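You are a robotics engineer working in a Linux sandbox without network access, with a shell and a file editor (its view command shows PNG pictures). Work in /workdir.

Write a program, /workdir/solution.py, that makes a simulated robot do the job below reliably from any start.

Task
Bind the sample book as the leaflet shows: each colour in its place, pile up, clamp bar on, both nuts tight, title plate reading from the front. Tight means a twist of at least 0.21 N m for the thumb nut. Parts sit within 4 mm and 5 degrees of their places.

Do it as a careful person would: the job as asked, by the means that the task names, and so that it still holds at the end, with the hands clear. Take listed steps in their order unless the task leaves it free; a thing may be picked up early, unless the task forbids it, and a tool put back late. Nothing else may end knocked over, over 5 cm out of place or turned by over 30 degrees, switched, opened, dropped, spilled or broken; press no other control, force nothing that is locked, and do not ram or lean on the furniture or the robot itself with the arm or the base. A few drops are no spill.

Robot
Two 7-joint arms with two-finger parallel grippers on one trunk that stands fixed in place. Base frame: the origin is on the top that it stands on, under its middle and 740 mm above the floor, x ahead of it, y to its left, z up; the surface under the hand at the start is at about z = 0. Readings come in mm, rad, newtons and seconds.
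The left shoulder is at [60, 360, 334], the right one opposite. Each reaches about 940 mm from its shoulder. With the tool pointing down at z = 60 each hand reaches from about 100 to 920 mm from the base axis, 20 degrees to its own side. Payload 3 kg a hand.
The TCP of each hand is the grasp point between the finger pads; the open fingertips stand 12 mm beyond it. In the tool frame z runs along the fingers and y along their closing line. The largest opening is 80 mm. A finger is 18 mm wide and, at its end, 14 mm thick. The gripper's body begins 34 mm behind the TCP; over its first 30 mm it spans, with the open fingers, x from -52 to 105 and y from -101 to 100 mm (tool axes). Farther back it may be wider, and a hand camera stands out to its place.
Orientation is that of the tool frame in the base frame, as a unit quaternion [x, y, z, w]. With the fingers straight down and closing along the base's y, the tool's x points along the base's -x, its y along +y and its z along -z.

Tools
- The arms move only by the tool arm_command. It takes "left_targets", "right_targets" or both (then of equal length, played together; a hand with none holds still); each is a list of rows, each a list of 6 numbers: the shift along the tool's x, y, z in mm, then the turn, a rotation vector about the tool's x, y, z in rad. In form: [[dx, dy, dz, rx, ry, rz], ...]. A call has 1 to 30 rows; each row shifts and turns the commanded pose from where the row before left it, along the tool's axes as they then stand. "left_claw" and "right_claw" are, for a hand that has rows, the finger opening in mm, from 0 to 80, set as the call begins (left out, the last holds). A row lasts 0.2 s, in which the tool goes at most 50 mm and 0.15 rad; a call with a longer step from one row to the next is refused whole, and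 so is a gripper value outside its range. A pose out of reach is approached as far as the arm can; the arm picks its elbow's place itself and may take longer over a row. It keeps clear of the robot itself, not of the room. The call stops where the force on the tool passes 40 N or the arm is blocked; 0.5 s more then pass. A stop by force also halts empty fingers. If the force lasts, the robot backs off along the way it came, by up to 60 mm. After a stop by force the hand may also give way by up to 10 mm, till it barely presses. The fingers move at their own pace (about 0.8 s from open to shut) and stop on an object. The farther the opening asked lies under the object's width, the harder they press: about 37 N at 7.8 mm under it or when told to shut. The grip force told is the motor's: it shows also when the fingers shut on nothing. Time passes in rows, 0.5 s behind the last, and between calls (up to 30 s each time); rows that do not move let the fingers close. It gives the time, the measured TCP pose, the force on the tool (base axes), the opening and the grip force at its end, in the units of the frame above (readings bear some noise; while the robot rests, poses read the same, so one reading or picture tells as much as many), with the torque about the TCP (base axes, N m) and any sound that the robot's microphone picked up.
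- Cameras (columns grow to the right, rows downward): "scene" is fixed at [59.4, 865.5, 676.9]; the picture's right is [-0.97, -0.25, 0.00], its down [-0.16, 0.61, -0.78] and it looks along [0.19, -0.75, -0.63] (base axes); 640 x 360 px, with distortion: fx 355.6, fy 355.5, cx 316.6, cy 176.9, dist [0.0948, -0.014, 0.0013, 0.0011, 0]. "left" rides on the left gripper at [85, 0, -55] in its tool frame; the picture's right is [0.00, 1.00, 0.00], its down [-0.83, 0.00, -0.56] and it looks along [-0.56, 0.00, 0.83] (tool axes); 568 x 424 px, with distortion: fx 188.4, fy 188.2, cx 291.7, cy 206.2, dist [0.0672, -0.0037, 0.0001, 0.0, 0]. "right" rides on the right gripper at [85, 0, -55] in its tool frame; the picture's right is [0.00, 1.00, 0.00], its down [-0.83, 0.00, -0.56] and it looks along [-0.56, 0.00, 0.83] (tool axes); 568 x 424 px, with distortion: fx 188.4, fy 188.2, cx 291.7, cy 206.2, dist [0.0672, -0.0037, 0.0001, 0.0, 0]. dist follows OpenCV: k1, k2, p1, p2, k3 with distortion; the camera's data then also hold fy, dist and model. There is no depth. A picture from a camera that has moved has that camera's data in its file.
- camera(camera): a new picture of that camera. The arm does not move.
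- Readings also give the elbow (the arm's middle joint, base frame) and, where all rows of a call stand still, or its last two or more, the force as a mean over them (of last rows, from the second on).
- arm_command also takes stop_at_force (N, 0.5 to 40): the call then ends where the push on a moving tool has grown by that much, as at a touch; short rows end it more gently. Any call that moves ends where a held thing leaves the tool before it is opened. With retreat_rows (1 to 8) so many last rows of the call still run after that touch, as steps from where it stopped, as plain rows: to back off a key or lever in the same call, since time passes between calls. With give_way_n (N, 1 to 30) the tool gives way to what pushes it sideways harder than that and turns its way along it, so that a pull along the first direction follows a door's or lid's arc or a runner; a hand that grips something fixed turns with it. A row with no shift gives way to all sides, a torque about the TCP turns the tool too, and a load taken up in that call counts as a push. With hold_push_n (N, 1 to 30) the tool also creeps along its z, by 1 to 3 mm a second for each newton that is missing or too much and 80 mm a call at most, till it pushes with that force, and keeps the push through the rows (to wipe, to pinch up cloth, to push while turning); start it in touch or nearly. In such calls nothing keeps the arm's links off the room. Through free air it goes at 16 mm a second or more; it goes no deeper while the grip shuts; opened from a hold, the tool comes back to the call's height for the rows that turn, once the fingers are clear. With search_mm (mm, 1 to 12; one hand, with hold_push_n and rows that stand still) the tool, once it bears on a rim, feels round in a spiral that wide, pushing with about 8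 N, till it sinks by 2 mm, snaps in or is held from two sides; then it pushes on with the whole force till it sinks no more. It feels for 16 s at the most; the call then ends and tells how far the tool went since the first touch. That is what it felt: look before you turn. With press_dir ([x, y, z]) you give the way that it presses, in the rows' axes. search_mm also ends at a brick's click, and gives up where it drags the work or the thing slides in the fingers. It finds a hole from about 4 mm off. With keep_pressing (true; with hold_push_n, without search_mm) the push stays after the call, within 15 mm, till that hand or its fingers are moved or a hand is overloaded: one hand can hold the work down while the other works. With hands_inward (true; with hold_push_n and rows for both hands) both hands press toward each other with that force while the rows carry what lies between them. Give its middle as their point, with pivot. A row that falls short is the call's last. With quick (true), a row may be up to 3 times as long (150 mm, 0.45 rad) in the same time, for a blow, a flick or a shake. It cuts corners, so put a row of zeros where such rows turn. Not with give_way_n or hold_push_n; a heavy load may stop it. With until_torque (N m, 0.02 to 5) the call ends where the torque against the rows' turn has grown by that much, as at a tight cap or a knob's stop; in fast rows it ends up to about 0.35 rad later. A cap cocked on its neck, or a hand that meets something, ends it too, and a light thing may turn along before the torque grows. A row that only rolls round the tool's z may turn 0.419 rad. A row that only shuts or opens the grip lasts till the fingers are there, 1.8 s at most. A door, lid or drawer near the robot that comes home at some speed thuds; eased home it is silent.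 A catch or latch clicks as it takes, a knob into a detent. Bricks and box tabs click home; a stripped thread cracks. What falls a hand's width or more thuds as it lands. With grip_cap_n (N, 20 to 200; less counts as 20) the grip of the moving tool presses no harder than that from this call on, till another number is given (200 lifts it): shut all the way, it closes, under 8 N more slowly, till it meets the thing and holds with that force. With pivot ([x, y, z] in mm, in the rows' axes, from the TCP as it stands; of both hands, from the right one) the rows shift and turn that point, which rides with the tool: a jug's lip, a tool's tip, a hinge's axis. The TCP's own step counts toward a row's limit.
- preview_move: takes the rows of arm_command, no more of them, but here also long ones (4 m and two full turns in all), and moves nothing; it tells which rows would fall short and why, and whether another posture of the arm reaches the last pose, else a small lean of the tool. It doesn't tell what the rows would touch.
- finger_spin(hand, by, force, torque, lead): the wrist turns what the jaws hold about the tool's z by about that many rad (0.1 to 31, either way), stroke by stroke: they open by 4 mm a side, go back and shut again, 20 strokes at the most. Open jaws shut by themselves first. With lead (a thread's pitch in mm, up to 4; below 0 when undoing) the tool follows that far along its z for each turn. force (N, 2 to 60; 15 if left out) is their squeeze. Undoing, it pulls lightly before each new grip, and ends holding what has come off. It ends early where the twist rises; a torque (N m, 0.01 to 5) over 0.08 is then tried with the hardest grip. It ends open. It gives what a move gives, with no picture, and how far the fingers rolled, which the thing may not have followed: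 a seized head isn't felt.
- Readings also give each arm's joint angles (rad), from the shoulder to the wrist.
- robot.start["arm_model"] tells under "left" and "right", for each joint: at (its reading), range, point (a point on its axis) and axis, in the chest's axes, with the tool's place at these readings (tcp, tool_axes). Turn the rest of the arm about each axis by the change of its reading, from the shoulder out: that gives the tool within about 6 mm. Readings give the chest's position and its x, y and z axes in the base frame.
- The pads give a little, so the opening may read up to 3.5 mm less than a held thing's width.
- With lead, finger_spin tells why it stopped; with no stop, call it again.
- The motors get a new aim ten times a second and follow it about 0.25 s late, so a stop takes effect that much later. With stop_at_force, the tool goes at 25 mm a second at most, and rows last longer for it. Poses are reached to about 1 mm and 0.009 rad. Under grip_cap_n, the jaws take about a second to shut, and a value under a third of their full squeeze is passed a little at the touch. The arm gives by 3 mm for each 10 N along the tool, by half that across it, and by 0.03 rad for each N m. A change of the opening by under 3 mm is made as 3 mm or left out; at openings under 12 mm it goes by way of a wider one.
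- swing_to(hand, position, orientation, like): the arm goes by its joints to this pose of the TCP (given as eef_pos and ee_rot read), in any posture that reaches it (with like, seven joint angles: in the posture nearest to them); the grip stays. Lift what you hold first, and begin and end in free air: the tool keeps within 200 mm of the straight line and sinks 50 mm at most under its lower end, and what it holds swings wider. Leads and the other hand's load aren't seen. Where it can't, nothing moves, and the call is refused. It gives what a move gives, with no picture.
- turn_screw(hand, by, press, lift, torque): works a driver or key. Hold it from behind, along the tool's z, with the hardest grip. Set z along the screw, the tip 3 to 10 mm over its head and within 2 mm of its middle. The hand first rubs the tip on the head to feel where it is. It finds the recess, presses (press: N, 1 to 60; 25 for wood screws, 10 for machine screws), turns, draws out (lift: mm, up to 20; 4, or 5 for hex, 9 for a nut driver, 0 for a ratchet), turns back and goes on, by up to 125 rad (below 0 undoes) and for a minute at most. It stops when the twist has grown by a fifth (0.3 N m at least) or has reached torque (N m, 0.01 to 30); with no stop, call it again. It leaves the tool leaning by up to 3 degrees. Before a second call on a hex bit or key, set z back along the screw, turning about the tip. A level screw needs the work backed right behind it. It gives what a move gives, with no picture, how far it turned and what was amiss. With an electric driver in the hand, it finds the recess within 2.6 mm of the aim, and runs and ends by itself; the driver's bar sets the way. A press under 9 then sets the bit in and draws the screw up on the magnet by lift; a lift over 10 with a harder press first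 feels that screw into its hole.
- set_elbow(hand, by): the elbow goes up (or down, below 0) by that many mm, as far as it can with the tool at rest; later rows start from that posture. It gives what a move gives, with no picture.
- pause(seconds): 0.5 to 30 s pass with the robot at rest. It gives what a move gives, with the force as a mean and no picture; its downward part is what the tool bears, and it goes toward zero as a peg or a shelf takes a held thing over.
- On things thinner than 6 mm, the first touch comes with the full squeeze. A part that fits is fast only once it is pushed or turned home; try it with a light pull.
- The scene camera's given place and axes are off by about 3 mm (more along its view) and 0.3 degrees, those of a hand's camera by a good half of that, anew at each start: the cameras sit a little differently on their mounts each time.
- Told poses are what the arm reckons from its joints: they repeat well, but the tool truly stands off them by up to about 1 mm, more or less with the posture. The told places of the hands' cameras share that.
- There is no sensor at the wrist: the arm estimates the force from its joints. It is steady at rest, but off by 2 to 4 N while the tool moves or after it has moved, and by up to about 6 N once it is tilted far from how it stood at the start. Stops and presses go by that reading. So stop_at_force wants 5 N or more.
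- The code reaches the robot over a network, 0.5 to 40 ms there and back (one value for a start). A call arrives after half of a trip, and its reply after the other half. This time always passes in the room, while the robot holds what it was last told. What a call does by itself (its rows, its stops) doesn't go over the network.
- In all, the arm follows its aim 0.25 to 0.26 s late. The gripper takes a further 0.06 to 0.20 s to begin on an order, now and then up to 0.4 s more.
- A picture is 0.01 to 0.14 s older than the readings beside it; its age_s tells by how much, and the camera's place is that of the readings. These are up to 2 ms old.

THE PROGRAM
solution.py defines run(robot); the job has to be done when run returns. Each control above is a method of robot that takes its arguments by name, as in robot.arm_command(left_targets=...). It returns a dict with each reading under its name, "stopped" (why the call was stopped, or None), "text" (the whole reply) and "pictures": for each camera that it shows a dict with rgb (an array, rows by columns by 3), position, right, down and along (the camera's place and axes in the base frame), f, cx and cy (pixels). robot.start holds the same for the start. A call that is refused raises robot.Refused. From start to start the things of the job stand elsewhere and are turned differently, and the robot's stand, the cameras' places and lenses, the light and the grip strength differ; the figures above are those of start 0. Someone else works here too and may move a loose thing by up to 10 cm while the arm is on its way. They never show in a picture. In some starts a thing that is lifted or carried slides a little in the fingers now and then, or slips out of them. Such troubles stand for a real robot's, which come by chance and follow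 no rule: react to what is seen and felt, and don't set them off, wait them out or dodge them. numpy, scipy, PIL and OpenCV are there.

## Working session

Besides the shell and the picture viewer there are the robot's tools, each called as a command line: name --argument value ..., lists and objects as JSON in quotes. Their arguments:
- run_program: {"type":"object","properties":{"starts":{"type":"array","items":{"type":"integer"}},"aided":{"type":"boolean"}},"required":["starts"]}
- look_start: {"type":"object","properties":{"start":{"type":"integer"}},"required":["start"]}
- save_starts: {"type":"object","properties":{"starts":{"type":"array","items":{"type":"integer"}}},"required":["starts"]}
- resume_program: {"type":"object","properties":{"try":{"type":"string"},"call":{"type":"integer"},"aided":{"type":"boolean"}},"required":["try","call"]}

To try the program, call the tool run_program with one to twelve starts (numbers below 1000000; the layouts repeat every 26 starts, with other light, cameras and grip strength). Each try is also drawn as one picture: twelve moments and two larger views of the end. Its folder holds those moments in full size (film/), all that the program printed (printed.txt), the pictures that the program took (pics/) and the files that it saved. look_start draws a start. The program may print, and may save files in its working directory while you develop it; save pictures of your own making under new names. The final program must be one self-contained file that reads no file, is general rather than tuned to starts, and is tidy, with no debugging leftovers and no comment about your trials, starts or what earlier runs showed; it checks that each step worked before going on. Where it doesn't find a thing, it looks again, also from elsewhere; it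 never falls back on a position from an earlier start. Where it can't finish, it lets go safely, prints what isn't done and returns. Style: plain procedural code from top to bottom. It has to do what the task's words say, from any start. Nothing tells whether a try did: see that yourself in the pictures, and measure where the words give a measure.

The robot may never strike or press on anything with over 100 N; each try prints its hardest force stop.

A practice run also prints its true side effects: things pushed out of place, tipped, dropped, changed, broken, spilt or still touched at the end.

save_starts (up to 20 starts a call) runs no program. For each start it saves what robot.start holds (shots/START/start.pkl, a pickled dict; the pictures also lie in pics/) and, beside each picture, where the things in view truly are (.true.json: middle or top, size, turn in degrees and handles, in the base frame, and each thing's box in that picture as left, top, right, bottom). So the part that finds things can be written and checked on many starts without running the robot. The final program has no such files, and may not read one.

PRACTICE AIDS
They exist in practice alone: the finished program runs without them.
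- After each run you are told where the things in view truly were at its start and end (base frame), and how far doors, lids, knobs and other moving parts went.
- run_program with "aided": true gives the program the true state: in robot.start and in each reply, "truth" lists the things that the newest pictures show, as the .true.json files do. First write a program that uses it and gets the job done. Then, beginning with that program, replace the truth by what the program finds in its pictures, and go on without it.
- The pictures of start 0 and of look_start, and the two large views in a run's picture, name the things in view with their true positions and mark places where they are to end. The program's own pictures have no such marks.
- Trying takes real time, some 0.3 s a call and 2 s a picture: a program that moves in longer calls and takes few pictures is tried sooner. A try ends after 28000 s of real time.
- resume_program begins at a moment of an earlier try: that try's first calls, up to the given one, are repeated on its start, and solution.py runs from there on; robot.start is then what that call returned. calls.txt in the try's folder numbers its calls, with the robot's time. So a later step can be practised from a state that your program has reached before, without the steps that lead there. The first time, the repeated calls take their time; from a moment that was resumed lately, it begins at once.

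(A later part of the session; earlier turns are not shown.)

```bash
cd /workdir; cat dev/p1.py
```

```text
"""Bind the sample book: ten swatches, the clamp bar, two thumb nuts, the title plate.

Lengths are in mm and angles in degrees. A pose is a 4 x 4 matrix in the base frame.
A part's own frame lies in the middle of its underside, with x along its length
(toward a swatch's head, or the way that the title reads) and z up.
"""
import itertools

import cv2
import numpy as np
from scipy.optimize import least_squares
from scipy.spatial.transform import Rotation

# ---------------------------------------------------------------- the kit

BOARD_TOP = 10.0
POST_X = 88.0
POSTS = ((-57, 79), (-29, 66), (29, 66), (57, 79))      # y on the board, height of the tip
POST_TOP = 79.0
BAR_SEAT = BOARD_TOP + 45.5
TIGHT = 0.28                                            # N m; the task's 0.21 and a margin for the reading's noise
HEAD_COLOUR = (0.28, 0.28, 0.29)
BACKING_COLOUR = (0.12, 0.12, 0.12)
BRIGHTER = np.full(3, 0.58)

# The leaflet's steps in their order: name, length, colour against the table, pile, layer.
SWATCHES = (
    ("brown", 160, (0.51, 0.36, 0.25), -43, 0), ("grey", 160, (0.51, 0.51, 0.52), 43, 0),
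    ("blue", 138, (0.26, 0.37, 0.63), -43, 1), ("red", 138, (0.69, 0.25, 0.23), 43, 1),
    ("orange", 116, (0.92, 0.47, 0.20), -43, 2), ("beige", 116, (0.92, 0.80, 0.58), 43, 2),
    ("purple", 94, (0.46, 0.29, 0.56), -43, 3), ("green", 94, (0.32, 0.50, 0.36), 43, 3),
    ("yellow", 72, (0.92, 0.76, 0.21), -43, 4), ("black", 72, (0.21, 0.21, 0.22), 43, 4),
)
# Each part: its kind, size, colour, holes (x, y), and place on the board (x, y, z, yaw).
PARTS = {name + " swatch": dict(kind="swatch", size=(length, 55, 9), colour=colour,
                                holes=[(length / 2 - 12, y) for y in (-14, 14)],
                                place=(POST_X + 12 - length / 2, pile, BOARD_TOP + 9 * layer, 0))
         for name, length, colour, pile, layer in SWATCHES}
PARTS["clamp bar"] = dict(kind="bar", size=(170, 24, 10), holes=[(y, 0) for y, _ in POSTS],
                          place=(POST_X, 0, BAR_SEAT, 90))
for _name, _y in (("first nut", -57), ("second nut", 57)):
    PARTS[_name] = dict(kind="nut", size=(27.4, 27.4, 15), holes=[(0, 0)],
                        place=(POST_X, _y, BAR_SEAT + 10, 0))
PARTS["title plate"] = dict(kind="plate", size=(120, 24, 13), holes=[], place=(-86.2, 0, BOARD_TOP, -90))
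BOARD = dict(kind="board", size=(220, 190, BOARD_TOP), colour=(0.35, 0.39, 0.47), holes=[])

# The title as it reads, in cells of 1 x 2 mm.
TITLE = (
    ".######..#####...####..######..###...###...####.######.....#####..#####..###....#####.###.#########..#####..",
    ".###.##.###.###.######.###.##.#####.#####.#####..####.....##############.###...######.###.#################.",
    ".###.##.###.###.##..##.######.#####.#####.######..###.....###.######.###.###...###.######.##########.###....",
    ".###.##.###.###.##..##.######.###########.######..###.....###....###.###.###...###.######.#########...####..",
    ".###.##.###.###.##..##.###.##.###.###.###.######..###.....###.######.###.###...###.##.###.######.######.###.",
    ".######..######.######.###.##.###.###.###.######..###.....#######.######.####..######.######.###.###.######.",
    "..####....###....####...##.##..#...#...#..##..##..##........###....####..#####..####....###...##.##...####..",
)
LEAFLET_UP = np.array([0.454, 0, 0.891])                # up along its leaning face
SHOULDER = {"left": np.array([60.0, 360, 334]), "right": np.array([60.0, -360, 334])}
SIDE = {"left": 1, "right": -1}


# ---------------------------------------------------------------- geometry

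def frame(x=0.0, y=0.0, z=0.0, yaw=0.0):
    c, s = np.cos(np.radians(yaw)), np.sin(np.radians(yaw))
    return np.array([[c, -s, 0, x], [s, c, 0, y], [0, 0, 1, z], [0, 0, 0, 1.0]])


def nudge(step):
    """The pose change of a shift (mm) and a rotation vector (degrees)."""
    pose = frame(*step[:3])
    pose[:3, :3] = cv2.Rodrigues(np.radians(np.array(step[3:], float)))[0]
    return pose


def tool_pose(point, yaw, lean=0.0):
    """Fingers down, with the camera behind them as seen along yaw; a lean lifts the camera."""
    return frame(*point, yaw) @ nudge([0, 0, 0, 0, 180 + lean, 0])


def inverse(pose):
    return np.linalg.inv(pose)


def moved(pose, points):
    return np.asarray(points, float) @ pose[:3, :3].T + pose[:3, 3]


def yaw_of(pose):
    return np.degrees(np.arctan2(-pose[0, 1], pose[1, 1]))


def tilt_of(pose):
    return np.degrees(np.arccos(np.clip(pose[2, 2], -1, 1)))


def wrap(angle, low=-180):
    return (angle - low) % 360 + low


def lattice(xs, ys, zs=(0,)):
    return np.array(list(itertools.product(xs, ys, zs)), float)


def ring(radius, count, centre=(0, 0)):
    angles = np.arange(count) * 2 * np.pi / count
    return np.stack([centre[0] + radius * np.cos(angles), centre[1] + radius * np.sin(angles), 0 * angles], 1)


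def finger_boxes(gap):
    """Both fingers as boxes in the tool frame, each x0, x1, y0, y1, z0, z1."""
    return [(-half, half, *sorted((side * gap / 2, side * (gap / 2 + thick))), z0, z1) for side in (1, -1)
            for half, thick, z0, z1 in ((9, 14.5, -4, 12), (10, 21, -18, -4), (11, 27, -34, -18))]


def box_corners(box):
    return lattice(box[0:2], box[2:4], box[4:6])


def part_box(part, margin=0.0):
    length, width, height = part["size"]
    return -length / 2 - margin, length / 2 + margin, -width / 2 - margin, width / 2 + margin, 0, height


# ---------------------------------------------------------------- pictures

def project(view, points):
    """Pixels of base-frame points; those that the lens cannot show land far outside."""
    local = (points - view["pose"][:3, 3]) @ view["pose"][:3, :3]
    depth = np.maximum(local[..., 2], 1e-3)
    x, y = local[..., 0] / depth, local[..., 1] / depth
    k1, k2, p1, p2, k3 = view["dist"]
    r2 = np.minimum(x * x + y * y, 6)
    gain = 1 + r2 * (k1 + r2 * (k2 + r2 * k3))
    u = view["f"] * (x * gain + 2 * p1 * x * y + p2 * (r2 + 2 * x * x)) + view["cx"]
    v = view["fy"] * (y * gain + 2 * p2 * x * y + p1 * (r2 + 2 * y * y)) + view["cy"]
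    return np.clip(np.stack([u, v], -1), -5000, 5000)


def sample(image, pixels, how=cv2.INTER_LINEAR):
    """The image's values at a list or a table of pixels; zero outside."""
    table = pixels.astype(np.float32)
    if table.ndim == 2:
        return cv2.remap(image, table[None], None, how)[0]
    return cv2.remap(image, table, None, how)


def hide(view, points, margin=3):
    """The view with whatever lies behind the hull of these points left out."""
    points = np.vstack([points + (np.roll(points, k, 0) - points) * t for k in (1, 2, 3, 4) for t in (0, 0.3, 0.6)])
    points = points[(points - view["pose"][:3, 3]) @ view["pose"][:3, 2] > 5]
    mask = view["mask"].copy()
    if len(points) > 2:
        hull = cv2.convexHull(project(view, points).round().astype(np.int32))
        cv2.fillConvexPoly(mask, hull, 0)
        cv2.polylines(mask, [hull], True, 0, 2 * margin + 1)
    return dict(view, mask=mask)


def make_view(picture, tool, gap, mount):
    """A hand camera's picture with its pose put right by mount, and the gripper masked."""
    told = frame(*picture["position"])
    told[:3, :3] = np.column_stack([picture["right"], picture["down"], picture["along"]])
    view = {key: picture[key] for key in ("f", "fy", "cx", "cy", "dist")}
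    view.update(told=told, pose=told @ mount, tool=tool,
                rgb=cv2.GaussianBlur(picture["rgb"].astype(np.float32), (0, 0), 0.6),
                mask=np.zeros(picture["rgb"].shape[:2], np.uint8))
    body = project(view, moved(tool, [[22, 0, -34]]))[0, 1]
    view["mask"][4:int(body), 4:-4] = 1
    for box in finger_boxes(gap):
        view = hide(view, moved(tool, box_corners(box)), 2)
    return view


# ---------------------------------------------------------------- finding things

def tint_and_light(rgb):
    logs = np.log(rgb)
    return logs[..., [0, 2]] - logs[..., [1]], np.log(rgb.mean(-1))


def table_tint(views):
    """The colour cast of one camera: that of the grey table, which fills most of what it sees below."""
    tints = []
    for view in views:
        pixels = project(view, lattice(np.arange(160, 500, 15), np.arange(-450, 450, 15)))
        seen = sample(view["mask"], pixels, cv2.INTER_NEAREST) > 0
        tints.append(tint_and_light(sample(view["rgb"], pixels)[seen] + 1)[0])
    return np.median(np.vstack(tints), 0)


def ground_map(view, centre, tint):
    """The picture laid flat about a centre, with each colour told against the table around it."""
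    height = 10.0
    step = float(np.clip((view["pose"][2, 3] - height) / 150, 1.2, 2.2))
    origin = np.array(centre[:2]) - 200 * step
    xs, ys = np.meshgrid(origin[0] + np.arange(400) * step, origin[1] + np.arange(400) * step)
    points = np.dstack([xs, ys, 0 * xs + height])
    pixels = project(view, points)
    away = np.hypot(xs - view["pose"][0, 3], ys - view["pose"][1, 3]) / (view["pose"][2, 3] - height)
    seen = (sample(view["mask"], pixels, cv2.INTER_NEAREST) > 0) & (away < 2)
    hue, light = tint_and_light(sample(view["rgb"], pixels) + 1)
    hue -= tint.astype(np.float32)
    plain = seen & (np.abs(hue).max(2) < 0.09)
    level = np.percentile(light[plain], 70) if plain.sum() > 2000 else np.log(170)
    table = (plain & (np.abs(light - level + 0.1) < 0.35)).astype(np.float32)
    window = (int(90 / step),) * 2
    light -= (cv2.blur(light * table, window) + 0.02 * level) / (cv2.blur(table, window) + 0.02)
    return dict(hue=hue, light=light, seen=seen, origin=origin, step=step, eye=view["pose"][:3, 3] - [0, 0, height])


def likeness(ground, what):
    """A map from 0 to 1 of how much the ground looks like a colour or a named feature."""
    hue, light = ground["hue"], ground["light"]
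    if isinstance(what, str):
        size = int(13 / ground["step"]) | 1
        paper = cv2.morphologyEx(light, cv2.MORPH_CLOSE, np.ones((size, size), np.uint8))
        grey = np.clip(2 - np.abs(hue).max(2) / 0.22, 0, 1)
        return {"ink": np.clip((paper - light) / 0.25, 0, 1),
                "pale": np.clip((light + 0.65) / 0.3, 0, 1) * np.clip(1 - (paper - light) / 0.3, 0, 1) * grey,
                "paper": np.clip((paper + 0.3) / 0.25, 0, 1) * grey,
                "gold": np.clip((hue[..., 0] - hue[..., 1]) / 0.3, 0, 1),
                "brass": np.clip((-hue[..., 1] - 0.2) / 0.25, 0, 1) * np.clip(3 - np.abs(hue[..., 0] - 0.2) / 0.13, 0, 1)}[what]
    want_hue, want_light = tint_and_light(np.array(what, np.float32))
    strength = np.linalg.norm(want_hue)
    along = want_hue / (strength + 1e-6)
    off = hue - want_hue
    off -= (off @ along)[..., None] * along * np.float32(strength / (0.6 + strength))
    spread = 0.33 if what == HEAD_COLOUR else 0.25
    return np.exp(-0.5 * ((off ** 2).sum(2) / (0.09 + 0.04 * strength) ** 2 + ((light - want_light) / spread) ** 2))


def probes(part):
    """What tells a part: groups of (colour or feature, wanted there or not, points). The first is its core."""
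    length, width, _ = part["size"]
    x, y, colour = length / 2, width / 2, part.get("colour")
    if part["kind"] == "swatch":
        return [(colour, True, lattice(np.linspace(7 - x, x - 31, 6), (-20, -7, 7, 20))),
                (HEAD_COLOUR, True, lattice((x - 17, x - 6), (-23, 0, 23))),
                (colour, False, lattice(np.linspace(8 - x, x - 32, 4), (-y - 7, y + 7))),
                (colour, False, lattice((-x - 10,), (-18, 0, 18))),
                (HEAD_COLOUR, False, lattice((x + 10,), (-18, 0, 18))),
                ("gold", True, np.vstack([ring(4.5, 4, hole) for hole in part["holes"]]))]
    if part["kind"] == "nut":
        return [("brass", True, ring(9, 12)), ("brass", False, ring(21, 12))]
    if part["kind"] == "bar":
        return [("ink", True, lattice((x,), (0,))) for x, _ in part["holes"]] + [
            ("pale", True, lattice((-76, -68, 68, 76), (0,))),
            ("pale", True, lattice((-43, -18, -9, 0, 9, 18, 43), (-3, 3))),
            ("pale", True, lattice((-57, -29, 29, 57), (-8.5, 8.5)))]
    if part["kind"] == "plate":
        return [("ink", True, lattice(np.linspace(*ends, 6), (-4, 0, 4))) for ends in ((-50, -28), (-24, -2), (6, 26), (30, 50))] + [
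            ("paper", True, lattice(np.linspace(-55, 55, 8), (-8.5, 0, 8.5))),
            ("ink", False, lattice(np.linspace(-50, 50, 8), (-9.5, 9.5))),
            ("ink", False, lattice((-57, 57), (-5, 0, 5)))]
    return [(colour, True, lattice((-x + 6, -x / 2, 0, x / 2, x - 6), (-y + 7, -y / 2, 0, y / 2, y - 7))),
            (colour, False, lattice(np.linspace(-x, x, 6), (-y - 8, y + 8))),
            (colour, False, lattice((-x - 8, x + 8), np.linspace(-y, y, 6)))]


def stand(ground, part, places):
    """Poses for rows of: x and y where the middle of the part's top shows in the map,
    the height of its lowest corner, yaw, pitch and roll."""
    poses = np.tile(np.eye(4), (len(places), 1, 1))
    poses[:, :3, :3] = Rotation.from_euler("ZYX", places[:, 3:], degrees=True).as_matrix()
    rise = places[:, 2] + np.abs(poses[:, 2, :2]) @ part["size"][:2] / 2
    eye = ground["eye"]
    poses[:, :2, 3] = eye[:2] + (places[:, :2] - eye[:2]) * (1 - rise / eye[2])[:, None] - poses[:, :2, 2] * part["size"][2]
    poses[:, 2, 3] = rise
    return poses


def match(ground, part, groups, places):
    """How well each place fits the groups of (map, points): mostly by the worst group."""
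    poses, eye = stand(ground, part, places).astype(np.float32), ground["eye"]
    middles = poses[:, :3, 3] + (poses[:, :3, 2] - [0, 0, 1]) * part["size"][2] - eye
    fits = []
    for image, points in groups:
        rays = poses[:, :3, :3] @ points.T.astype(np.float32) + middles[..., None].astype(np.float32)
        spots = (rays[:, :2] / rays[:, 2:]).transpose(0, 2, 1) * np.float32(-eye[2] / ground["step"])
        fits.append(sample(image, spots + ((eye[:2] - ground["origin"]) / ground["step"]).astype(np.float32)).mean(1))
    return 0.5 * np.min(fits, 0) + 0.5 * np.prod(fits, 0) ** (1 / len(fits))


def scan(ground, part):
    """Try a part flat at every yaw wherever its core colour shows: (groups, places, scores)."""
    groups = []
    for what, wanted, points in probes(part):
        image = likeness(ground, what)
        groups.append((np.where(ground["seen"], image if wanted else 1 - image, 0.2 if wanted else 0.7).astype(np.float32), points))
    core, points = groups[0]
    size = 5 if part["kind"] == "bar" else 0.7 * part["size"][1]
    lure = cv2.blur(core, (max(1, int(size / ground["step"])),) * 2)
    lure -= 0.4 * cv2.blur(core, (int(4 * size / ground["step"]),) * 2)
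    stride = max(1, round(part["size"][1] / 7 / ground["step"])) if part["kind"] != "bar" else 2
    lure = lure[::stride, ::stride]
    rows, columns = np.unravel_index(np.argsort(-lure, None)[:400], lure.shape)
    anchors = ground["origin"] + np.column_stack([columns, rows]) * stride * ground["step"]
    yaws = {"nut": [0], "board": np.arange(-44, 45, 4), "bar": np.arange(0, 360, 2.5)}.get(part["kind"], np.arange(0, 360, 5))
    places = np.vstack([np.column_stack([anchors - moved(frame(yaw=yaw), points.mean(0))[:2],
                                         np.tile([0, yaw, 0, 0], (len(anchors), 1))]) for yaw in yaws])
    return groups, places, np.concatenate([match(ground, part, groups, some) for some in np.array_split(places, 4)])


def search(ground, part, count=1):
    """The best few places of a part that lies flat on the table, as (score, pose)."""
    groups, places, scores = scan(ground, part)
    steps = np.zeros((125, 6))
    steps[:, [0, 1, 3]] = lattice(np.arange(-2, 3), np.arange(-2, 3), np.arange(-2, 3) * (part["kind"] != "nut"))
    found = []
    for _ in range(count + 2):
        start = place = places[scores.argmax()]
        for scale in (3, 3, 2, 2, 1):
            near = place + steps * scale
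            fits = match(ground, part, groups, near)
            place = near[fits > fits.max() - 0.005].mean(0)
        found.append((float(fits.max()), stand(ground, part, place[None])[0]))
        scores[(np.hypot(*(places[:, :2] - start[:2]).T) < 26) & (np.abs(wrap(places[:, 3] - start[3])) < 60)] = 0
    return sorted(found, key=lambda entry: -entry[0])[:count]


def search_askew(ground, part):
    """Likely poses of a part that may lie on other things and be tilted, as (score, pose)."""
    groups, places, scores = scan(ground, part)
    dice, jitter = np.random.default_rng(0), np.array([4, 4, 22, 4, 12, 10])
    for scale in (1, 1, 0.8, 0.6, 0.5, 0.4, 0.3):
        best = np.argsort(-scores)[:250]
        places = np.repeat(places[best], 24, 0) + dice.normal(size=(24 * len(best), 6)) * jitter * scale
        places[:, 2] = np.minimum(np.abs(places[:, 2]), 70)
        scores = match(ground, part, groups, places) - np.hypot(places[:, 4], places[:, 5]) / 500
    best = np.argsort(-scores)[:160:8]
    return list(zip(scores[best], stand(ground, part, places[best])))


# ---------------------------------------------------------------- fitting edges

def edges(part, eye, held=False):
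    """A part's telling edges as seen from the eye: rows of point, outward direction, and the colour
    that grows outward across the edge (zero where any change of colour counts)."""
    length, width, height = part["size"]
    kind, rows = part["kind"], []

    def add(points, outward, colour=(0, 0, 0)):
        rows.append(np.hstack([points, np.broadcast_to(outward, points.shape), np.broadcast_to(colour, points.shape)]))

    def toward(colour):
        change = np.subtract(colour, part["colour"])
        return 0.118 * change / (change @ change)       # so that a fifth of the whole change just counts

    for hole in part["holes"]:
        if kind == "swatch":
            add(ring(5.7, 12, hole) + [0, 0, height], ring(1, 12), (-0.7, -0.4, 0.6))
        else:
            add(ring(3.2 if kind == "nut" else 3.6, 12, hole) + [0, 0, height], ring(1, 12), BRIGHTER * (kind == "bar"))
    if kind == "nut":
        outward = ring(1, 36)
        points = outward * length / 2
        points[:, 2] = np.where(outward @ eye > length / 2, 5, height)          # the head stands on a collar
        add(points, outward, (-0.55, -0.25, 0.8))
        return np.vstack(rows)
    if kind == "swatch":
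        add(lattice((length / 2 - 24,), np.linspace(-24, 24, 12), (height - 0.4,)), (1, 0, 0), toward(HEAD_COLOUR))
    if kind == "plate" and held:
        add(lattice((-52.7,), (-5, -3, -1, 1, 3, 5), (height,)), (-1, 0, 0), BRIGHTER)      # where the title begins
        add(lattice((52.7,), (-4, -3, 3, 3.5), (height,)), (1, 0, 0), BRIGHTER)              # and where it ends
    for axis, sign in itertools.product((0, 1), (1, -1)):
        outward = np.eye(3)[axis] * sign
        half, span = part["size"][axis] / 2, part["size"][1 - axis] / 2 - 3
        points = outward * half + np.outer(np.linspace(-span, span, int(np.clip(span / 2, 6, 40))), np.eye(3)[1 - axis])
        facing = eye @ outward > half + 0.17 * eye[2] * (kind == "swatch")
        points[:, 2] = 0 if facing and (kind in ("swatch", "board") or kind == "plate" and held) else height
        colour = {"board": 1, "plate": 0 if held else -1}.get(kind, 0) * BRIGHTER
        if kind == "swatch" and held and facing and outward[0] < 0:
            points[:, 2], colour = 1.5, toward(BACKING_COLOUR)
        elif kind == "swatch" and not facing:
            points[:, 2] -= np.where(points[:, 0] < length / 2 - 24, 0.6, 0.2)      # rounded pile, sunk head
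        add(points, outward, colour)
    return np.vstack(rows)


def find_edges(view, pose, model, reach):
    """Where the model's edges show within reach pixels: (model points, pixels, normals),
    which of the model's rows these are, and which rows were in view."""
    points, outward = model[:, :3], model[:, 3:6]
    pixels = project(view, moved(pose, points))
    along = project(view, moved(pose, points + 0.3 * np.cross([0, 0, 1], outward))) - pixels
    along /= np.linalg.norm(along, axis=1, keepdims=True) + 1e-9
    normals = along[:, ::-1] * [1, -1]
    normals *= np.sign(((project(view, moved(pose, points + 0.3 * outward)) - pixels) * normals).sum(1))[:, None]
    offsets = np.arange(-reach - 1, reach + 1.01, 0.25)
    lines = pixels[:, None] + offsets[None, :, None] * normals[:, None]
    profiles = sum(sample(view["rgb"], lines + k * along[:, None], cv2.INTER_CUBIC) for k in (-0.6, 0.6)) / 2
    change, offsets = profiles[:, 6:] - profiles[:, :-6], offsets[3:-3]
    strength = np.where(model[:, 6:].any(1)[:, None], (change * model[:, None, 6:]).sum(2), np.linalg.norm(change, axis=2))
    peaks = (strength[:, 1:-1] >= strength[:, :-2]) & (strength[:, 1:-1] > strength[:, 2:])
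    rating = peaks * strength[:, 1:-1] * np.exp(-0.5 * (offsets[1:-1] / reach) ** 2)
    best, index = rating.argmax(1) + 1, np.arange(len(points))
    a, b, c = (strength[index, best + k] for k in (-1, 0, 1))
    shift = offsets[best] + 0.25 * np.clip((a - c) / (2 * (a - 2 * b + c) - 1e-6), -1, 1)
    found = pixels + shift[:, None] * normals
    visible = (sample(view["mask"], pixels, cv2.INTER_NEAREST) > 0) & (sample(view["mask"], found, cv2.INTER_NEAREST) > 0)
    good = visible & (rating.max(1) > 4)
    return (points[good], found[good], normals[good]), good, visible


def misses(view, pose, found):
    points, pixels, normals = found
    return ((project(view, moved(pose, points)) - pixels) * normals).sum(1)


def soften(values, scale):
    """Residuals whose squares grow only slowly beyond the scale, so that stray edges count little."""
    return np.sign(values) * np.sqrt(np.log1p((values / scale) ** 2))


def fit(view, part, guess, spread, reaches=(5, 3, 1.5, 1.5), held=False):
    """Draw a guessed pose onto the picture's edges. spread: how far each of its six numbers may be off.
    Returns the pose and the share of edges that agree with it, lengthwise or crosswise, whichever is less."""
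    step, spread = np.zeros(6), np.array(spread, float)
    for reach in reaches:
        pose = guess @ nudge(step)
        model = edges(part, moved(inverse(pose), view["pose"][:3, 3]), held)
        found, good, visible = find_edges(view, pose, model, reach)
        if len(found[0]) < 12:
            return guess, 0.0
        step = least_squares(lambda s: np.append(0.6 * soften(misses(view, guess @ nudge(s), found), reach / 4), s / spread),
                             step, method="lm", max_nfev=60).x
    pose = guess @ nudge(step)
    good[good] = np.abs(misses(view, pose, found)) < 0.8
    ends = np.abs(model[:, 3]) > 0.6
    return pose, float(min(good[rows].sum() / max(visible[rows].sum(), 0.3 * rows.sum()) for rows in (ends, ~ends)))


def lettering(view, pose):
    """How well the title shows at this pose of the plate; 1 at best."""
    letters = cv2.GaussianBlur(np.array([[cell == "#" for cell in row] for row in TITLE], np.float32), (0, 0), 0.8, sigmaY=0.4)
    letters -= cv2.blur(letters, (9, 1))
    xs, ys = np.meshgrid(np.arange(-53.5, 54), np.arange(6, -7, -2))
    pixels = project(view, moved(pose, np.dstack([xs, ys, 0 * xs + 13])))
    ink = -sample(view["rgb"], pixels).mean(2)
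    seen = cv2.erode(sample(view["mask"], pixels, cv2.INTER_NEAREST), np.ones((1, 9), np.uint8)) > 0
    ink = (ink - cv2.blur(ink, (9, 1))) * seen
    return float((ink * letters).sum() / (np.linalg.norm(ink) * np.linalg.norm(letters) + 1e-6))


def by_title(view, pose):
    """The plate's pose, shifted a little to where the title shows best."""
    return max((pose @ frame(x, y) for x, y, _ in lattice(np.arange(-4, 4.1, 0.5), (-1, 0, 1))), key=lambda near: lettering(view, near))


def fit_closely(view, part, guess, spread):
    """As fit, for a part in the fingers or in its place; the plate is judged by its title."""
    if part["kind"] != "plate":
        return fit(view, part, guess, spread, (7, 3, 1.5, 1.5), True)
    pose = fit(view, part, by_title(view, guess), spread, (3, 1.5, 1.5), True)[0]
    return pose, 1.1 * lettering(view, pose)


def calibrate(views, board):
    """How a camera truly sits on its hand, from views of the board between which the wrist has turned.
    Returns that correction and the board's pose."""
    spread = np.array([3, 3, 3, 0.3, 0.3, 0.3, 20, 20, 0.1, 0.15, 0.15, 10])
    guess, step = frame(*board[:2, 3], 0, yaw_of(board)), np.zeros(12)

    def mounted(s):
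        return [dict(view, pose=view["told"] @ nudge(s[:6])) for view in views]

    for reach in (9, 5, 2.5, 1.5):
        pose = guess @ nudge(step[6:])
        found = [find_edges(view, pose, edges(BOARD, moved(inverse(pose), view["pose"][:3, 3])), reach)[0]
                 for view in mounted(step)]
        step = least_squares(lambda s: np.concatenate(
            [0.6 * soften(misses(view, guess @ nudge(s[6:]), hits), reach / 4) for view, hits in zip(mounted(s), found)]
            + [s / spread]), step, method="lm", max_nfev=120).x
    return nudge(step[:6]), guess @ nudge(step[6:])


def find_leaflet(views, board):
    """The pose of the foot of the leaflet's face, by the two dark pictures in its lowest row; None if unseen."""
    dark = np.vstack([lattice((0,), (-152, -125, -99), (18, 34, 66, 81)), lattice((0,), (10, 28, 46), (35, 50, 65))])
    pale = np.vstack([lattice((0,), (-161, -90, -45, 85), (20, 40, 60, 80)), lattice((0,), (-145, -125, -105), (8,))])
    dark, pale = (points * [0, 1, 0] + points[:, 2:] * LEAFLET_UP for points in (dark, pale))
    feet = board[:3, 3] * [1, 1, 0] + lattice(np.arange(150, 231, 2), np.arange(-120, 121, 2))
    total, count = 0.0, 0.3
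    for view in views:
        pixels = project(view, feet[:, None] + np.vstack([pale, dark]))
        seen = sample(view["mask"], pixels, cv2.INTER_NEAREST)
        light = view["rgb"].mean(2)
        darkness = np.clip(1.6 - 2 * light / cv2.dilate(light, np.ones((41, 41), np.uint8)).clip(1), 0, 1)
        total, count = total + seen * (sample(darkness, pixels) - 0.4), count + seen
    darkness = total / count
    scores = darkness[:, len(pale):].mean(1) - darkness[:, :len(pale)].mean(1)
    return frame(*feet[scores.argmax()]) if scores.max() > 0.35 else None


def leaflet_corners(foot):
    return moved(foot, [(x, y, z) for y in (-210, 210) for x, z in ((0, 0), (135, 265), (193, 0))])
```

```bash
cd /workdir; sed -n 1,420p dev/p2.py
```

```text
# ---------------------------------------------------------------- room to move

# The hand without its fingers: body, side box, camera, wrist. Each is x0, x1, y0, y1, z0, z1 in the tool frame.
HAND_BOXES = [(-30, 30, -101, 101, -115, -34), (-52, -30, -20, 20, -90, -50), (30, 112, -20, 20, -100, -50),
              (-65, 65, -65, 65, -260, -115)]
PATIENCE = 700          # seconds that one part may take
BACK_OFF = 70           # a grip begins and ends this far back along the fingers


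def place_of(job, name):
    return job["board"] @ frame(*PARTS[name]["place"])


def top_points(part, pose):
    """Points on a part's top, as rows of x, y, z and a radius of nought."""
    length, width, height = part["size"]
    if part["kind"] == "nut":
        points = np.vstack([ring(14, 12), ring(7, 6)]) + [0, 0, height]
    else:
        points = lattice(np.linspace(-length / 2, length / 2, length // 9 + 1),
                         np.linspace(-width / 2, width / 2, width // 9 + 1), (height,))
    return np.column_stack([moved(pose, points), np.zeros(len(points))])


def obstacles(job, without=None):
    """Everything that a hand must keep off, as balls: rows of x, y, z and radius."""
    def balls(points, radius):
        return np.column_stack([points, np.full(len(points), radius)])

    heights = np.arange(0, 420, 15)
    found = [balls(lattice((60,), (-360, 360), heights), 101), balls(lattice((0,), (0,), heights), 33)]
    if job["board"] is not None:
        posts = [(POST_X, y, z) for y, tip in POSTS for z in np.arange(tip - 3, 10, -6)]
        found += [top_points(BOARD, job["board"]), balls(moved(job["board"], posts), 3)]
    if job["leaflet"] is not None:
        face = np.array([LEAFLET_UP * up + [0, y, 0] for up in np.arange(0, 298, 16.5) for y in range(-210, 211, 15)])
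        stand = [(x, y, z) for x, y, z in lattice(range(0, 194, 16), (-210, 210), range(0, 266, 16)) if x > z * 0.51]
        found.append(balls(moved(job["leaflet"], np.vstack([face, stand])), 4))
    found += [top_points(PARTS[name], pose) for name, pose in {**job["loose"], **job["placed"]}.items() if name != without]
    return np.vstack(found)


def distance_to_boxes(pose, boxes, balls):
    boxes, local = np.array(boxes, float), (balls[:, :3] - pose[:3, 3]) @ pose[:3, :3]
    out = np.maximum(boxes[:, None, ::2] - local, local - boxes[:, None, 1::2])
    return (np.linalg.norm(np.maximum(out, 0), axis=2) + np.minimum(out.max(2), 0) - balls[:, 3]).min(initial=99)


def wrist_of(hand, tool):
    """Where the wrist is with the elbow up."""
    along = tool[:3, 2]
    flange = tool[:3, 3] - 207 * along
    outward = flange - SHOULDER[hand]
    outward -= (outward @ along) * along
    return flange - 88 * outward / np.linalg.norm(outward)


def to_polar(hand, tool):
    """A tool pose about its own shoulder: radius, bearing, height, turn of the wrist, lean."""
    x, y = tool[:2, 3] - SHOULDER[hand][:2]
    bearing = np.degrees(np.arctan2(y, x))
    turn = wrap(yaw_of(tool) - bearing, -180 - 45 * SIDE[hand])
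    return np.array([np.hypot(x, y), bearing, tool[2, 3], turn, np.degrees(np.arctan2(tool[2, 0], -tool[2, 2]))])


def from_polar(hand, polar):
    radius, bearing, height, turn, lean = polar
    x, y, _ = SHOULDER[hand] + moved(frame(yaw=bearing), [radius, 0, 0])
    return tool_pose((x, y, height), bearing + turn, lean)


def in_reach(hand, tool, slack=0):
    stretch = np.linalg.norm(wrist_of(hand, tool) - SHOULDER[hand])
    turn = to_polar(hand, tool)[3] * SIDE[hand]
    return 213 - slack < stretch < 700 + slack and -195 - slack < turn < 105 + slack


def clearance(job, hand, tool, gap, balls, load=None):
    """The least room between the hand, its forearm or its load and the things around.
    load is a part and its pose in the tool frame."""
    boxes = HAND_BOXES + [(*box[:5], min(box[5], 8.5)) for box in finger_boxes(gap)]     # the tips may come near a surface
    near = balls[np.linalg.norm(balls[:, :3] - moved(tool, [0, 0, -100]), axis=1) < 200 + balls[:, 3]]
    corners = moved(tool, np.vstack([box_corners(box) for box in HAND_BOXES]))
    room = min(distance_to_boxes(tool, boxes, near), corners[:, 2].min())
    if load is not None:
        slim = np.column_stack([near[:, :3], near[:, 3].clip(0, 70)])
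        room = min(room, distance_to_boxes(tool @ load[1], [part_box(load[0])], slim))
        corners = np.vstack([corners, moved(tool @ load[1], box_corners(part_box(load[0])))])
    if job["table"] is not None:
        low = corners[corners[:, 2] < 280]
        room = min(room, job["table"][0] + 405 - corners[:, 0].max(), 690 - np.abs(low[:, 1] - job["table"][1]).max(initial=0))
    wrist = wrist_of(hand, tool)
    half = np.linalg.norm(wrist - SHOULDER[hand]) / 2
    elbow = (wrist + SHOULDER[hand]) / 2 + [0, 0, np.sqrt(max(355 ** 2 - half ** 2, 0))]
    tall = balls[(balls[:, 2] > 100) & (balls[:, 3] < 10), :3]
    for share in (0, 0.2, 0.4):
        room = min(room, np.linalg.norm(tall - wrist - share * (elbow - wrist), axis=1).min(initial=999) - 75)
    return room


# ---------------------------------------------------------------- moving

def tool_now(job, hand):
    pose = frame(*job["reading"][hand + "_eef_pos"])
    pose[:3, :3] = Rotation.from_quat(job["reading"][hand + "_ee_rot"]).as_matrix()
    return pose


def gap_now(job, hand):
    return job["reading"][hand + "_finger_gap"]


def rows_through(poses, pace, turn=0.14):
    rows = []
    for start, end in zip(poses, poses[1:]):
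        shift = start[:3, :3].T @ (end[:3, 3] - start[:3, 3])
        spin = Rotation.from_matrix(start[:3, :3].T @ end[:3, :3]).as_rotvec()
        count = int(np.ceil(max(1, np.linalg.norm(shift) / pace, np.linalg.norm(spin) / turn)))
        for k in range(count):
            step = Rotation.from_rotvec(-spin * k / count).apply(shift / count)
            rows.append([float(value) for value in (*step, *spin / count)])
    return rows


def command(job, hand, rows, **options):
    """Play rows; False if the arm was stopped on the way."""
    for first in range(0, len(rows), 30):
        try:
            job["reading"] = job["robot"].arm_command(**{hand + "_targets": rows[first:first + 30]}, **options)
        except job["robot"].Refused:
            return False
        if job["reading"]["stopped"]:
            return False
    return True


def move(job, hand, poses, pace=45.0, **options):
    """Go through the poses in straight lines, pace mm in each row."""
    return command(job, hand, rows_through([tool_now(job, hand), *poses], pace), **options)


def shift(job, hand, by, pace=20.0, **options):
    return move(job, hand, [frame(*by) @ tool_now(job, hand)], pace, **options)


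def settle(job, hand, goal):
    """Go to a nearby pose and take out what the arm falls short by."""
    for _ in range(4):
        if not move(job, hand, [goal], 15):
            return False
        left = inverse(goal) @ tool_now(job, hand)
        if np.linalg.norm(moved(left, ring(40, 4))[:, :2] - ring(40, 4)[:, :2], axis=1).max() < 0.55:
            break
    return True


def set_fingers(job, hand, gap):
    command(job, hand, [[0.0] * 6], **{hand + "_claw": float(np.clip(gap, 0, 80))})


def arm_can(job, hand, poses):
    """Whether the arm itself can go through these poses from where it is."""
    rows = rows_through([tool_now(job, hand), *poses], 4000, 7)
    try:
        return "every row is in reach" in job["robot"].preview_move(**{hand + "_targets": rows})["text"]
    except job["robot"].Refused:
        return False


def sweep(hand, corners):
    """Poses a row apart along a chain of polar poses."""
    poses = []
    for start, end in zip(corners, corners[1:]):
        step = end - start
        length = np.linalg.norm([step[0], step[2], np.radians(step[1]) * max(start[0], end[0])])
        count = int(np.ceil(max(length / 40, np.hypot(step[1] + step[3], step[4]) / 7.5)))
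        poses += [from_polar(hand, start + step * k / count) for k in range(1, count + 1)]
    return poses


def travel(job, hand, goal, load=None, then=(), without=None):
    """Take the hand to a pose in free air by the lowest clear way, if it can go on from there through then.
    False if there is no such way or the arm was stopped."""
    now, balls, gap = tool_now(job, hand), obstacles(job, without), gap_now(job, hand)
    ends = [to_polar(hand, now), to_polar(hand, goal)]
    room = min(12, clearance(job, hand, now, gap, balls, load) - 1, clearance(job, hand, goal, gap, balls, load) - 1)
    for floor, inner, outer in ((0, 0, 999), (125, 0, 999), (125, 380, 999), (125, 380, 420), (200, 380, 420),
                                (330, 330, 999), (330, 380, 420)):
        vias = [np.array([np.clip(end[0], inner, outer), end[1], max(end[2], floor), *end[3:]]) for end in ends]
        poses = sweep(hand, [ends[0], *vias, ends[1]]) + [goal]
        if (all(in_reach(hand, pose, 8) for pose in poses[2:])
                and all(clearance(job, hand, pose, gap, balls, load) >= room for pose in poses)
                and arm_can(job, hand, poses[::-(len(poses) // 24 + 1)][::-1] + list(then))):
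            return move(job, hand, poses)
    return False


def park(job, hand):
    """Put an empty hand out of the way, high up at its own side."""
    goal = from_polar(hand, (400, 62 * SIDE[hand], 340, 0, 0))
    if np.linalg.norm(tool_now(job, hand)[:3, 3] - goal[:3, 3]) < 15 or travel(job, hand, goal):
        return True
    return move(job, hand, [tool_now(job, hand) @ frame(z=-60)], 20) and travel(job, hand, goal)


def other(hand):
    return "left" if hand == "right" else "right"


# ---------------------------------------------------------------- looking

SURVEY = ((400, 60, 340, 0, 35), (420, 22, 340, 0, 30), (500, 8, 350, 0, 8), (420, -22, 340, 0, 30), (420, -62, 340, 0, 30))
SECOND_SURVEY = ((380, 35, 330, -70, 25), (560, 25, 330, -90, 25), (520, -5, 330, -150, 30), (380, -5, 330, -70, 25),
                 (400, -45, 330, -120, 25), (480, -50, 330, 20, 10))
SURE = {"swatch": 1.05, "bar": 1.35, "nut": 1.35, "plate": 1.15, "board": 1.2}     # least trust for a finding to count


def look(job, hand):
    picture = job["robot"].camera(camera=hand)["pictures"][hand]
    return make_view(picture, tool_now(job, hand), gap_now(job, hand), job["mount"][hand])


def tour(job, stops):
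    """Pictures from a row of high poses, by one hand after the other: a list of (hand, view)."""
    views = []
    for hand, side in SIDE.items():
        park(job, other(hand))
        for stop in stops:
            if travel(job, hand, from_polar(hand, np.array(stop) * [1, side, 1, side, 1])):
                views.append((hand, look(job, hand)))
    return views


def on_table(view, pose):
    """A pose that is near the table, moved along the line of sight to lie flat on it."""
    eye = view["pose"][:3, 3]
    x, y, _ = eye + (pose[:3, 3] - eye) * eye[2] / (eye[2] - pose[2, 3])
    return frame(x, y, 0, yaw_of(pose))


def spot(job, hand, view, names, centre=None):
    """What one view shows of the named parts that lie flat on the table: a list of (trust, name, pose)."""
    view = hide(view, leaflet_corners(job["leaflet"]))
    for name, pose in job["placed"].items():
        view = hide(view, moved(pose, box_corners(part_box(PARTS[name]))), 1)
    ground = ground_map(view, view["pose"][:3, 3] if centre is None else centre, job["tint"][hand])
    found = []
    for name in names:
        part = PARTS[name]
        for score, pose in search(ground, part, 4 if part["kind"] == "nut" else 1):
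            if score > 0.5 and (np.abs(pose[:2, 3] - job["table"]) < (400, 600)).all():
                pose, agreed = fit(view, part, pose, (5, 5, 2, 0.5, 0.5, 5))
                beside_board = (np.abs(moved(inverse(job["board"]), pose[:3, 3])) * 2 > BOARD["size"])[:2].any()
                if score * (1 + agreed) > SURE[part["kind"]] and abs(pose[2, 3]) < 4.5 and beside_board:
                    found.append((score * (1 + agreed), name, on_table(view, pose)))
    return found


def spot_askew(job, hand, view, name, centre):
    """As spot, for one part that may have fallen onto other things."""
    part, found = PARTS[name], []
    view = hide(view, leaflet_corners(job["leaflet"]))
    for twin, pose in {**job["loose"], **job["placed"]}.items():
        if twin != name and PARTS[twin]["kind"] == part["kind"] == "nut":
            view = hide(view, moved(pose, box_corners(part_box(part))), 1)
    for score, pose in search_askew(ground_map(view, centre, job["tint"][hand]), part):
        if score > 0.35 and (np.abs(pose[:2, 3] - job["table"]) < (400, 600)).all():
            pose, agreed = fit(view, part, pose, (10, 10, 12, 6, 6, 6), (8, 5, 3, 1.5, 1.5))
            if agreed > 0.55 and pose[2, 3] > -4 and tilt_of(pose) < 50:
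                if part["kind"] == "nut":
                    pose = frame(*moved(pose, [0, 0, 10]) - [0, 0, 10])
                level = pose[2, 3] < 3 and tilt_of(pose) < 4
                found.append((0.5 * score + 1.2 * agreed, name, on_table(view, pose) if level else pose))
    return found


def record(job, findings):
    """Enter the most trusted finding of each part; the two nuts are alike, so each keeps to its nearest."""
    done = set()
    for _, name, pose in sorted(findings, key=lambda finding: -finding[0]):
        if PARTS[name]["kind"] == "nut":
            nuts = [nut for nut in PARTS if PARTS[nut]["kind"] == "nut" and nut not in job["placed"]]
            name = min(nuts, key=lambda nut: np.linalg.norm((job["loose"][nut] - pose)[:2, 3]) if nut in job["loose"] else 25)
        if name not in done:
            done.add(name)
            job["loose"][name] = pose
    return done


def wanted(job):
    return [name for name in PARTS if name not in job["placed"]]


def survey(job, views):
    job["loose"] = {}
    record(job, [finding for hand, view in views for finding in spot(job, hand, view, wanted(job))])


def find_board(job, hand, view):
    """The board's pose in one view with the trust in it."""
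    score, pose = search(ground_map(view, view["pose"][:2, 3], job["tint"][hand]), BOARD)[0]
    pose, agreed = fit(view, BOARD, pose, (8, 8, 2, 0.3, 0.3, 5))
    return score * (1 + agreed), pose


def get_bearings(job):
    """Raise the hands, find the board and the leaflet, calibrate both cameras and find the parts."""
    for hand in SIDE:
        x, _, z = tool_now(job, hand)[:3, 3]
        shift(job, hand, (0, 0, max(380 - z, 0)), 40)
        shift(job, hand, (min(520 - x, 0), 0, 0), 40)
        set_fingers(job, hand, 80)
    for hand in ("left", "right", "left"):
        park(job, hand)
    views = []
    for stops in (SURVEY, SECOND_SURVEY):
        views += tour(job, stops)
        job["tint"] = {hand: table_tint([view for seer, view in views if seer == hand]) for hand in SIDE}
        trust, board = max((find_board(job, hand, view) for hand, view in views), key=lambda finding: finding[0])
        job["leaflet"] = find_leaflet([view for _, view in views], board)
        if trust > SURE["board"] and job["leaflet"] is not None:
            break
    else:
        return False
    job["board"], job["table"] = board, board[:2, 3].copy()
    for hand in ("right", "left"):
        park(job, other(hand))
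        above, turned = to_polar(hand, tool_pose((*job["table"], 190), 0)), []
        for turn in (60, -30, -120):
            if travel(job, hand, from_polar(hand, (*above[:3], turn * SIDE[hand], 0))):
                turned.append(look(job, hand))
        if len(turned) < 2:
            return False
        job["mount"][hand], job["board"] = calibrate(turned, job["board"])
    survey(job, [(hand, dict(view, pose=view["told"] @ job["mount"][hand])) for hand, view in views])
    return True


def see(job, hand, name, centre):
    """Take a picture and enter what it shows. False if the named part is not among that."""
    view = look(job, hand)
    findings = spot(job, hand, view, wanted(job), centre)
    if name not in record(job, [finding for finding in findings if finding[0] > 1.55]):
        if name not in record(job, findings + spot_askew(job, hand, view, name, centre)):
            return False
    if PARTS[name]["kind"] == "plate":
        both_ways = [by_title(view, job["loose"][name] @ frame(yaw=turn)) for turn in (0, 180)]
        job["loose"][name] = max(both_ways, key=lambda pose: lettering(view, pose))
    return True


def look_for(job, name):
    """Look for a part that is not where it was: from above its last place, over the board, then all over the table."""
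    for last in (job["loose"].pop(name, job["board"]), job["board"]):
        hand = "left" if last[1, 3] > 0 else "right"
        park(job, other(hand))
        radius, bearing = to_polar(hand, last)[:2]
        for turn, height in ((0, 190), (-90, 190), (70, 200), (-160, 290)):
            polar = (np.clip(radius, 360, 520), bearing, height + max(360 - radius, 0) / 3, turn * SIDE[hand], 15)
            if travel(job, hand, from_polar(hand, polar)) and see(job, hand, name, last[:2, 3]):
                return True
    views = []
    for stops in (SURVEY, SECOND_SURVEY):
        views += tour(job, stops)
        survey(job, views)
        if name in job["loose"]:
            return True
    return False


# ---------------------------------------------------------------- choosing a grip

def grip_pose(part, along, turn, lean):
    """The tool's pose in a part's frame, with the fingertips just above its underside."""
    tips = {"plate": 5.0, "nut": 3.0}.get(part["kind"], 2.0)
    return tool_pose((along, 0, tips + 12 * np.cos(np.radians(lean)) + 9 * abs(np.sin(np.radians(lean)))), turn, lean)


def seat_for(job, name, hand, grip):
    """The pose in which this hand, with this grip, can set the part in its place; None if it cannot."""
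    part, balls = PARTS[name], obstacles(job, name)
    if part["kind"] == "nut":
        upright = tilt_of(grip) > 176
        return place_of(job, name) @ frame(yaw=-yaw_of(grip)) if upright else None
    for turn in (0, 180) if part["kind"] == "bar" else (0,):
        seat = place_of(job, name) @ frame(yaw=turn)
        poses = [frame(z=2) @ seat @ grip, frame(z=95 - seat[2, 3]) @ seat @ grip, viewing_pose(job, seat @ grip, seat)]
        if all(in_reach(hand, pose, -5) and clearance(job, hand, pose, part["size"][1] + 8, balls) > 0.3 for pose in poses):
            return seat
    return None


def viewing_pose(job, tool, seat):
    """The tool, turned as it will be at the seat, over the board where its camera sees all four edges."""
    pose = frame(z=98 - seat[2, 3]) @ tool
    camera = moved(pose, [85, 0, -55])
    ahead = pose[:3, :3] @ [-0.56, 0, 0.83]
    aim = camera + ahead * (camera[2] - BOARD_TOP) / -ahead[2]
    return frame(*(job["board"][:2, 3] - aim[:2])) @ pose


def strain(hand, tool):
    """A small cost for a far reach or a much turned wrist."""
    radius, _, _, turn, _ = to_polar(hand, tool)
    return max(radius - 450, 0) / 250 + abs(turn) / 250


def grips(job, name, pose):
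    """Ways to take a part that lies at pose, the best first: (hand, grip, finger gap, None)."""
    part, balls = PARTS[name], obstacles(job, name)
    length, width, _ = part["size"]
    nut = part["kind"] == "nut"
    options = []
    for hand, turn, lean, share in itertools.product(SIDE, range(0, 360, 15) if nut else (0, 180), (0, 8, 15, -8, -15, -22, 23, 30, 40),
                                                     (0,) if nut else np.linspace(-1, 1, 9)):
        grip = grip_pose(part, share * (length / 2 - 11), turn, lean)
        if in_reach(hand, pose @ grip) and in_reach(hand, pose @ grip @ frame(z=-BACK_OFF)):
            options.append((abs(lean) / 8 + 3 * abs(share) + strain(hand, pose @ grip), hand, grip))
```

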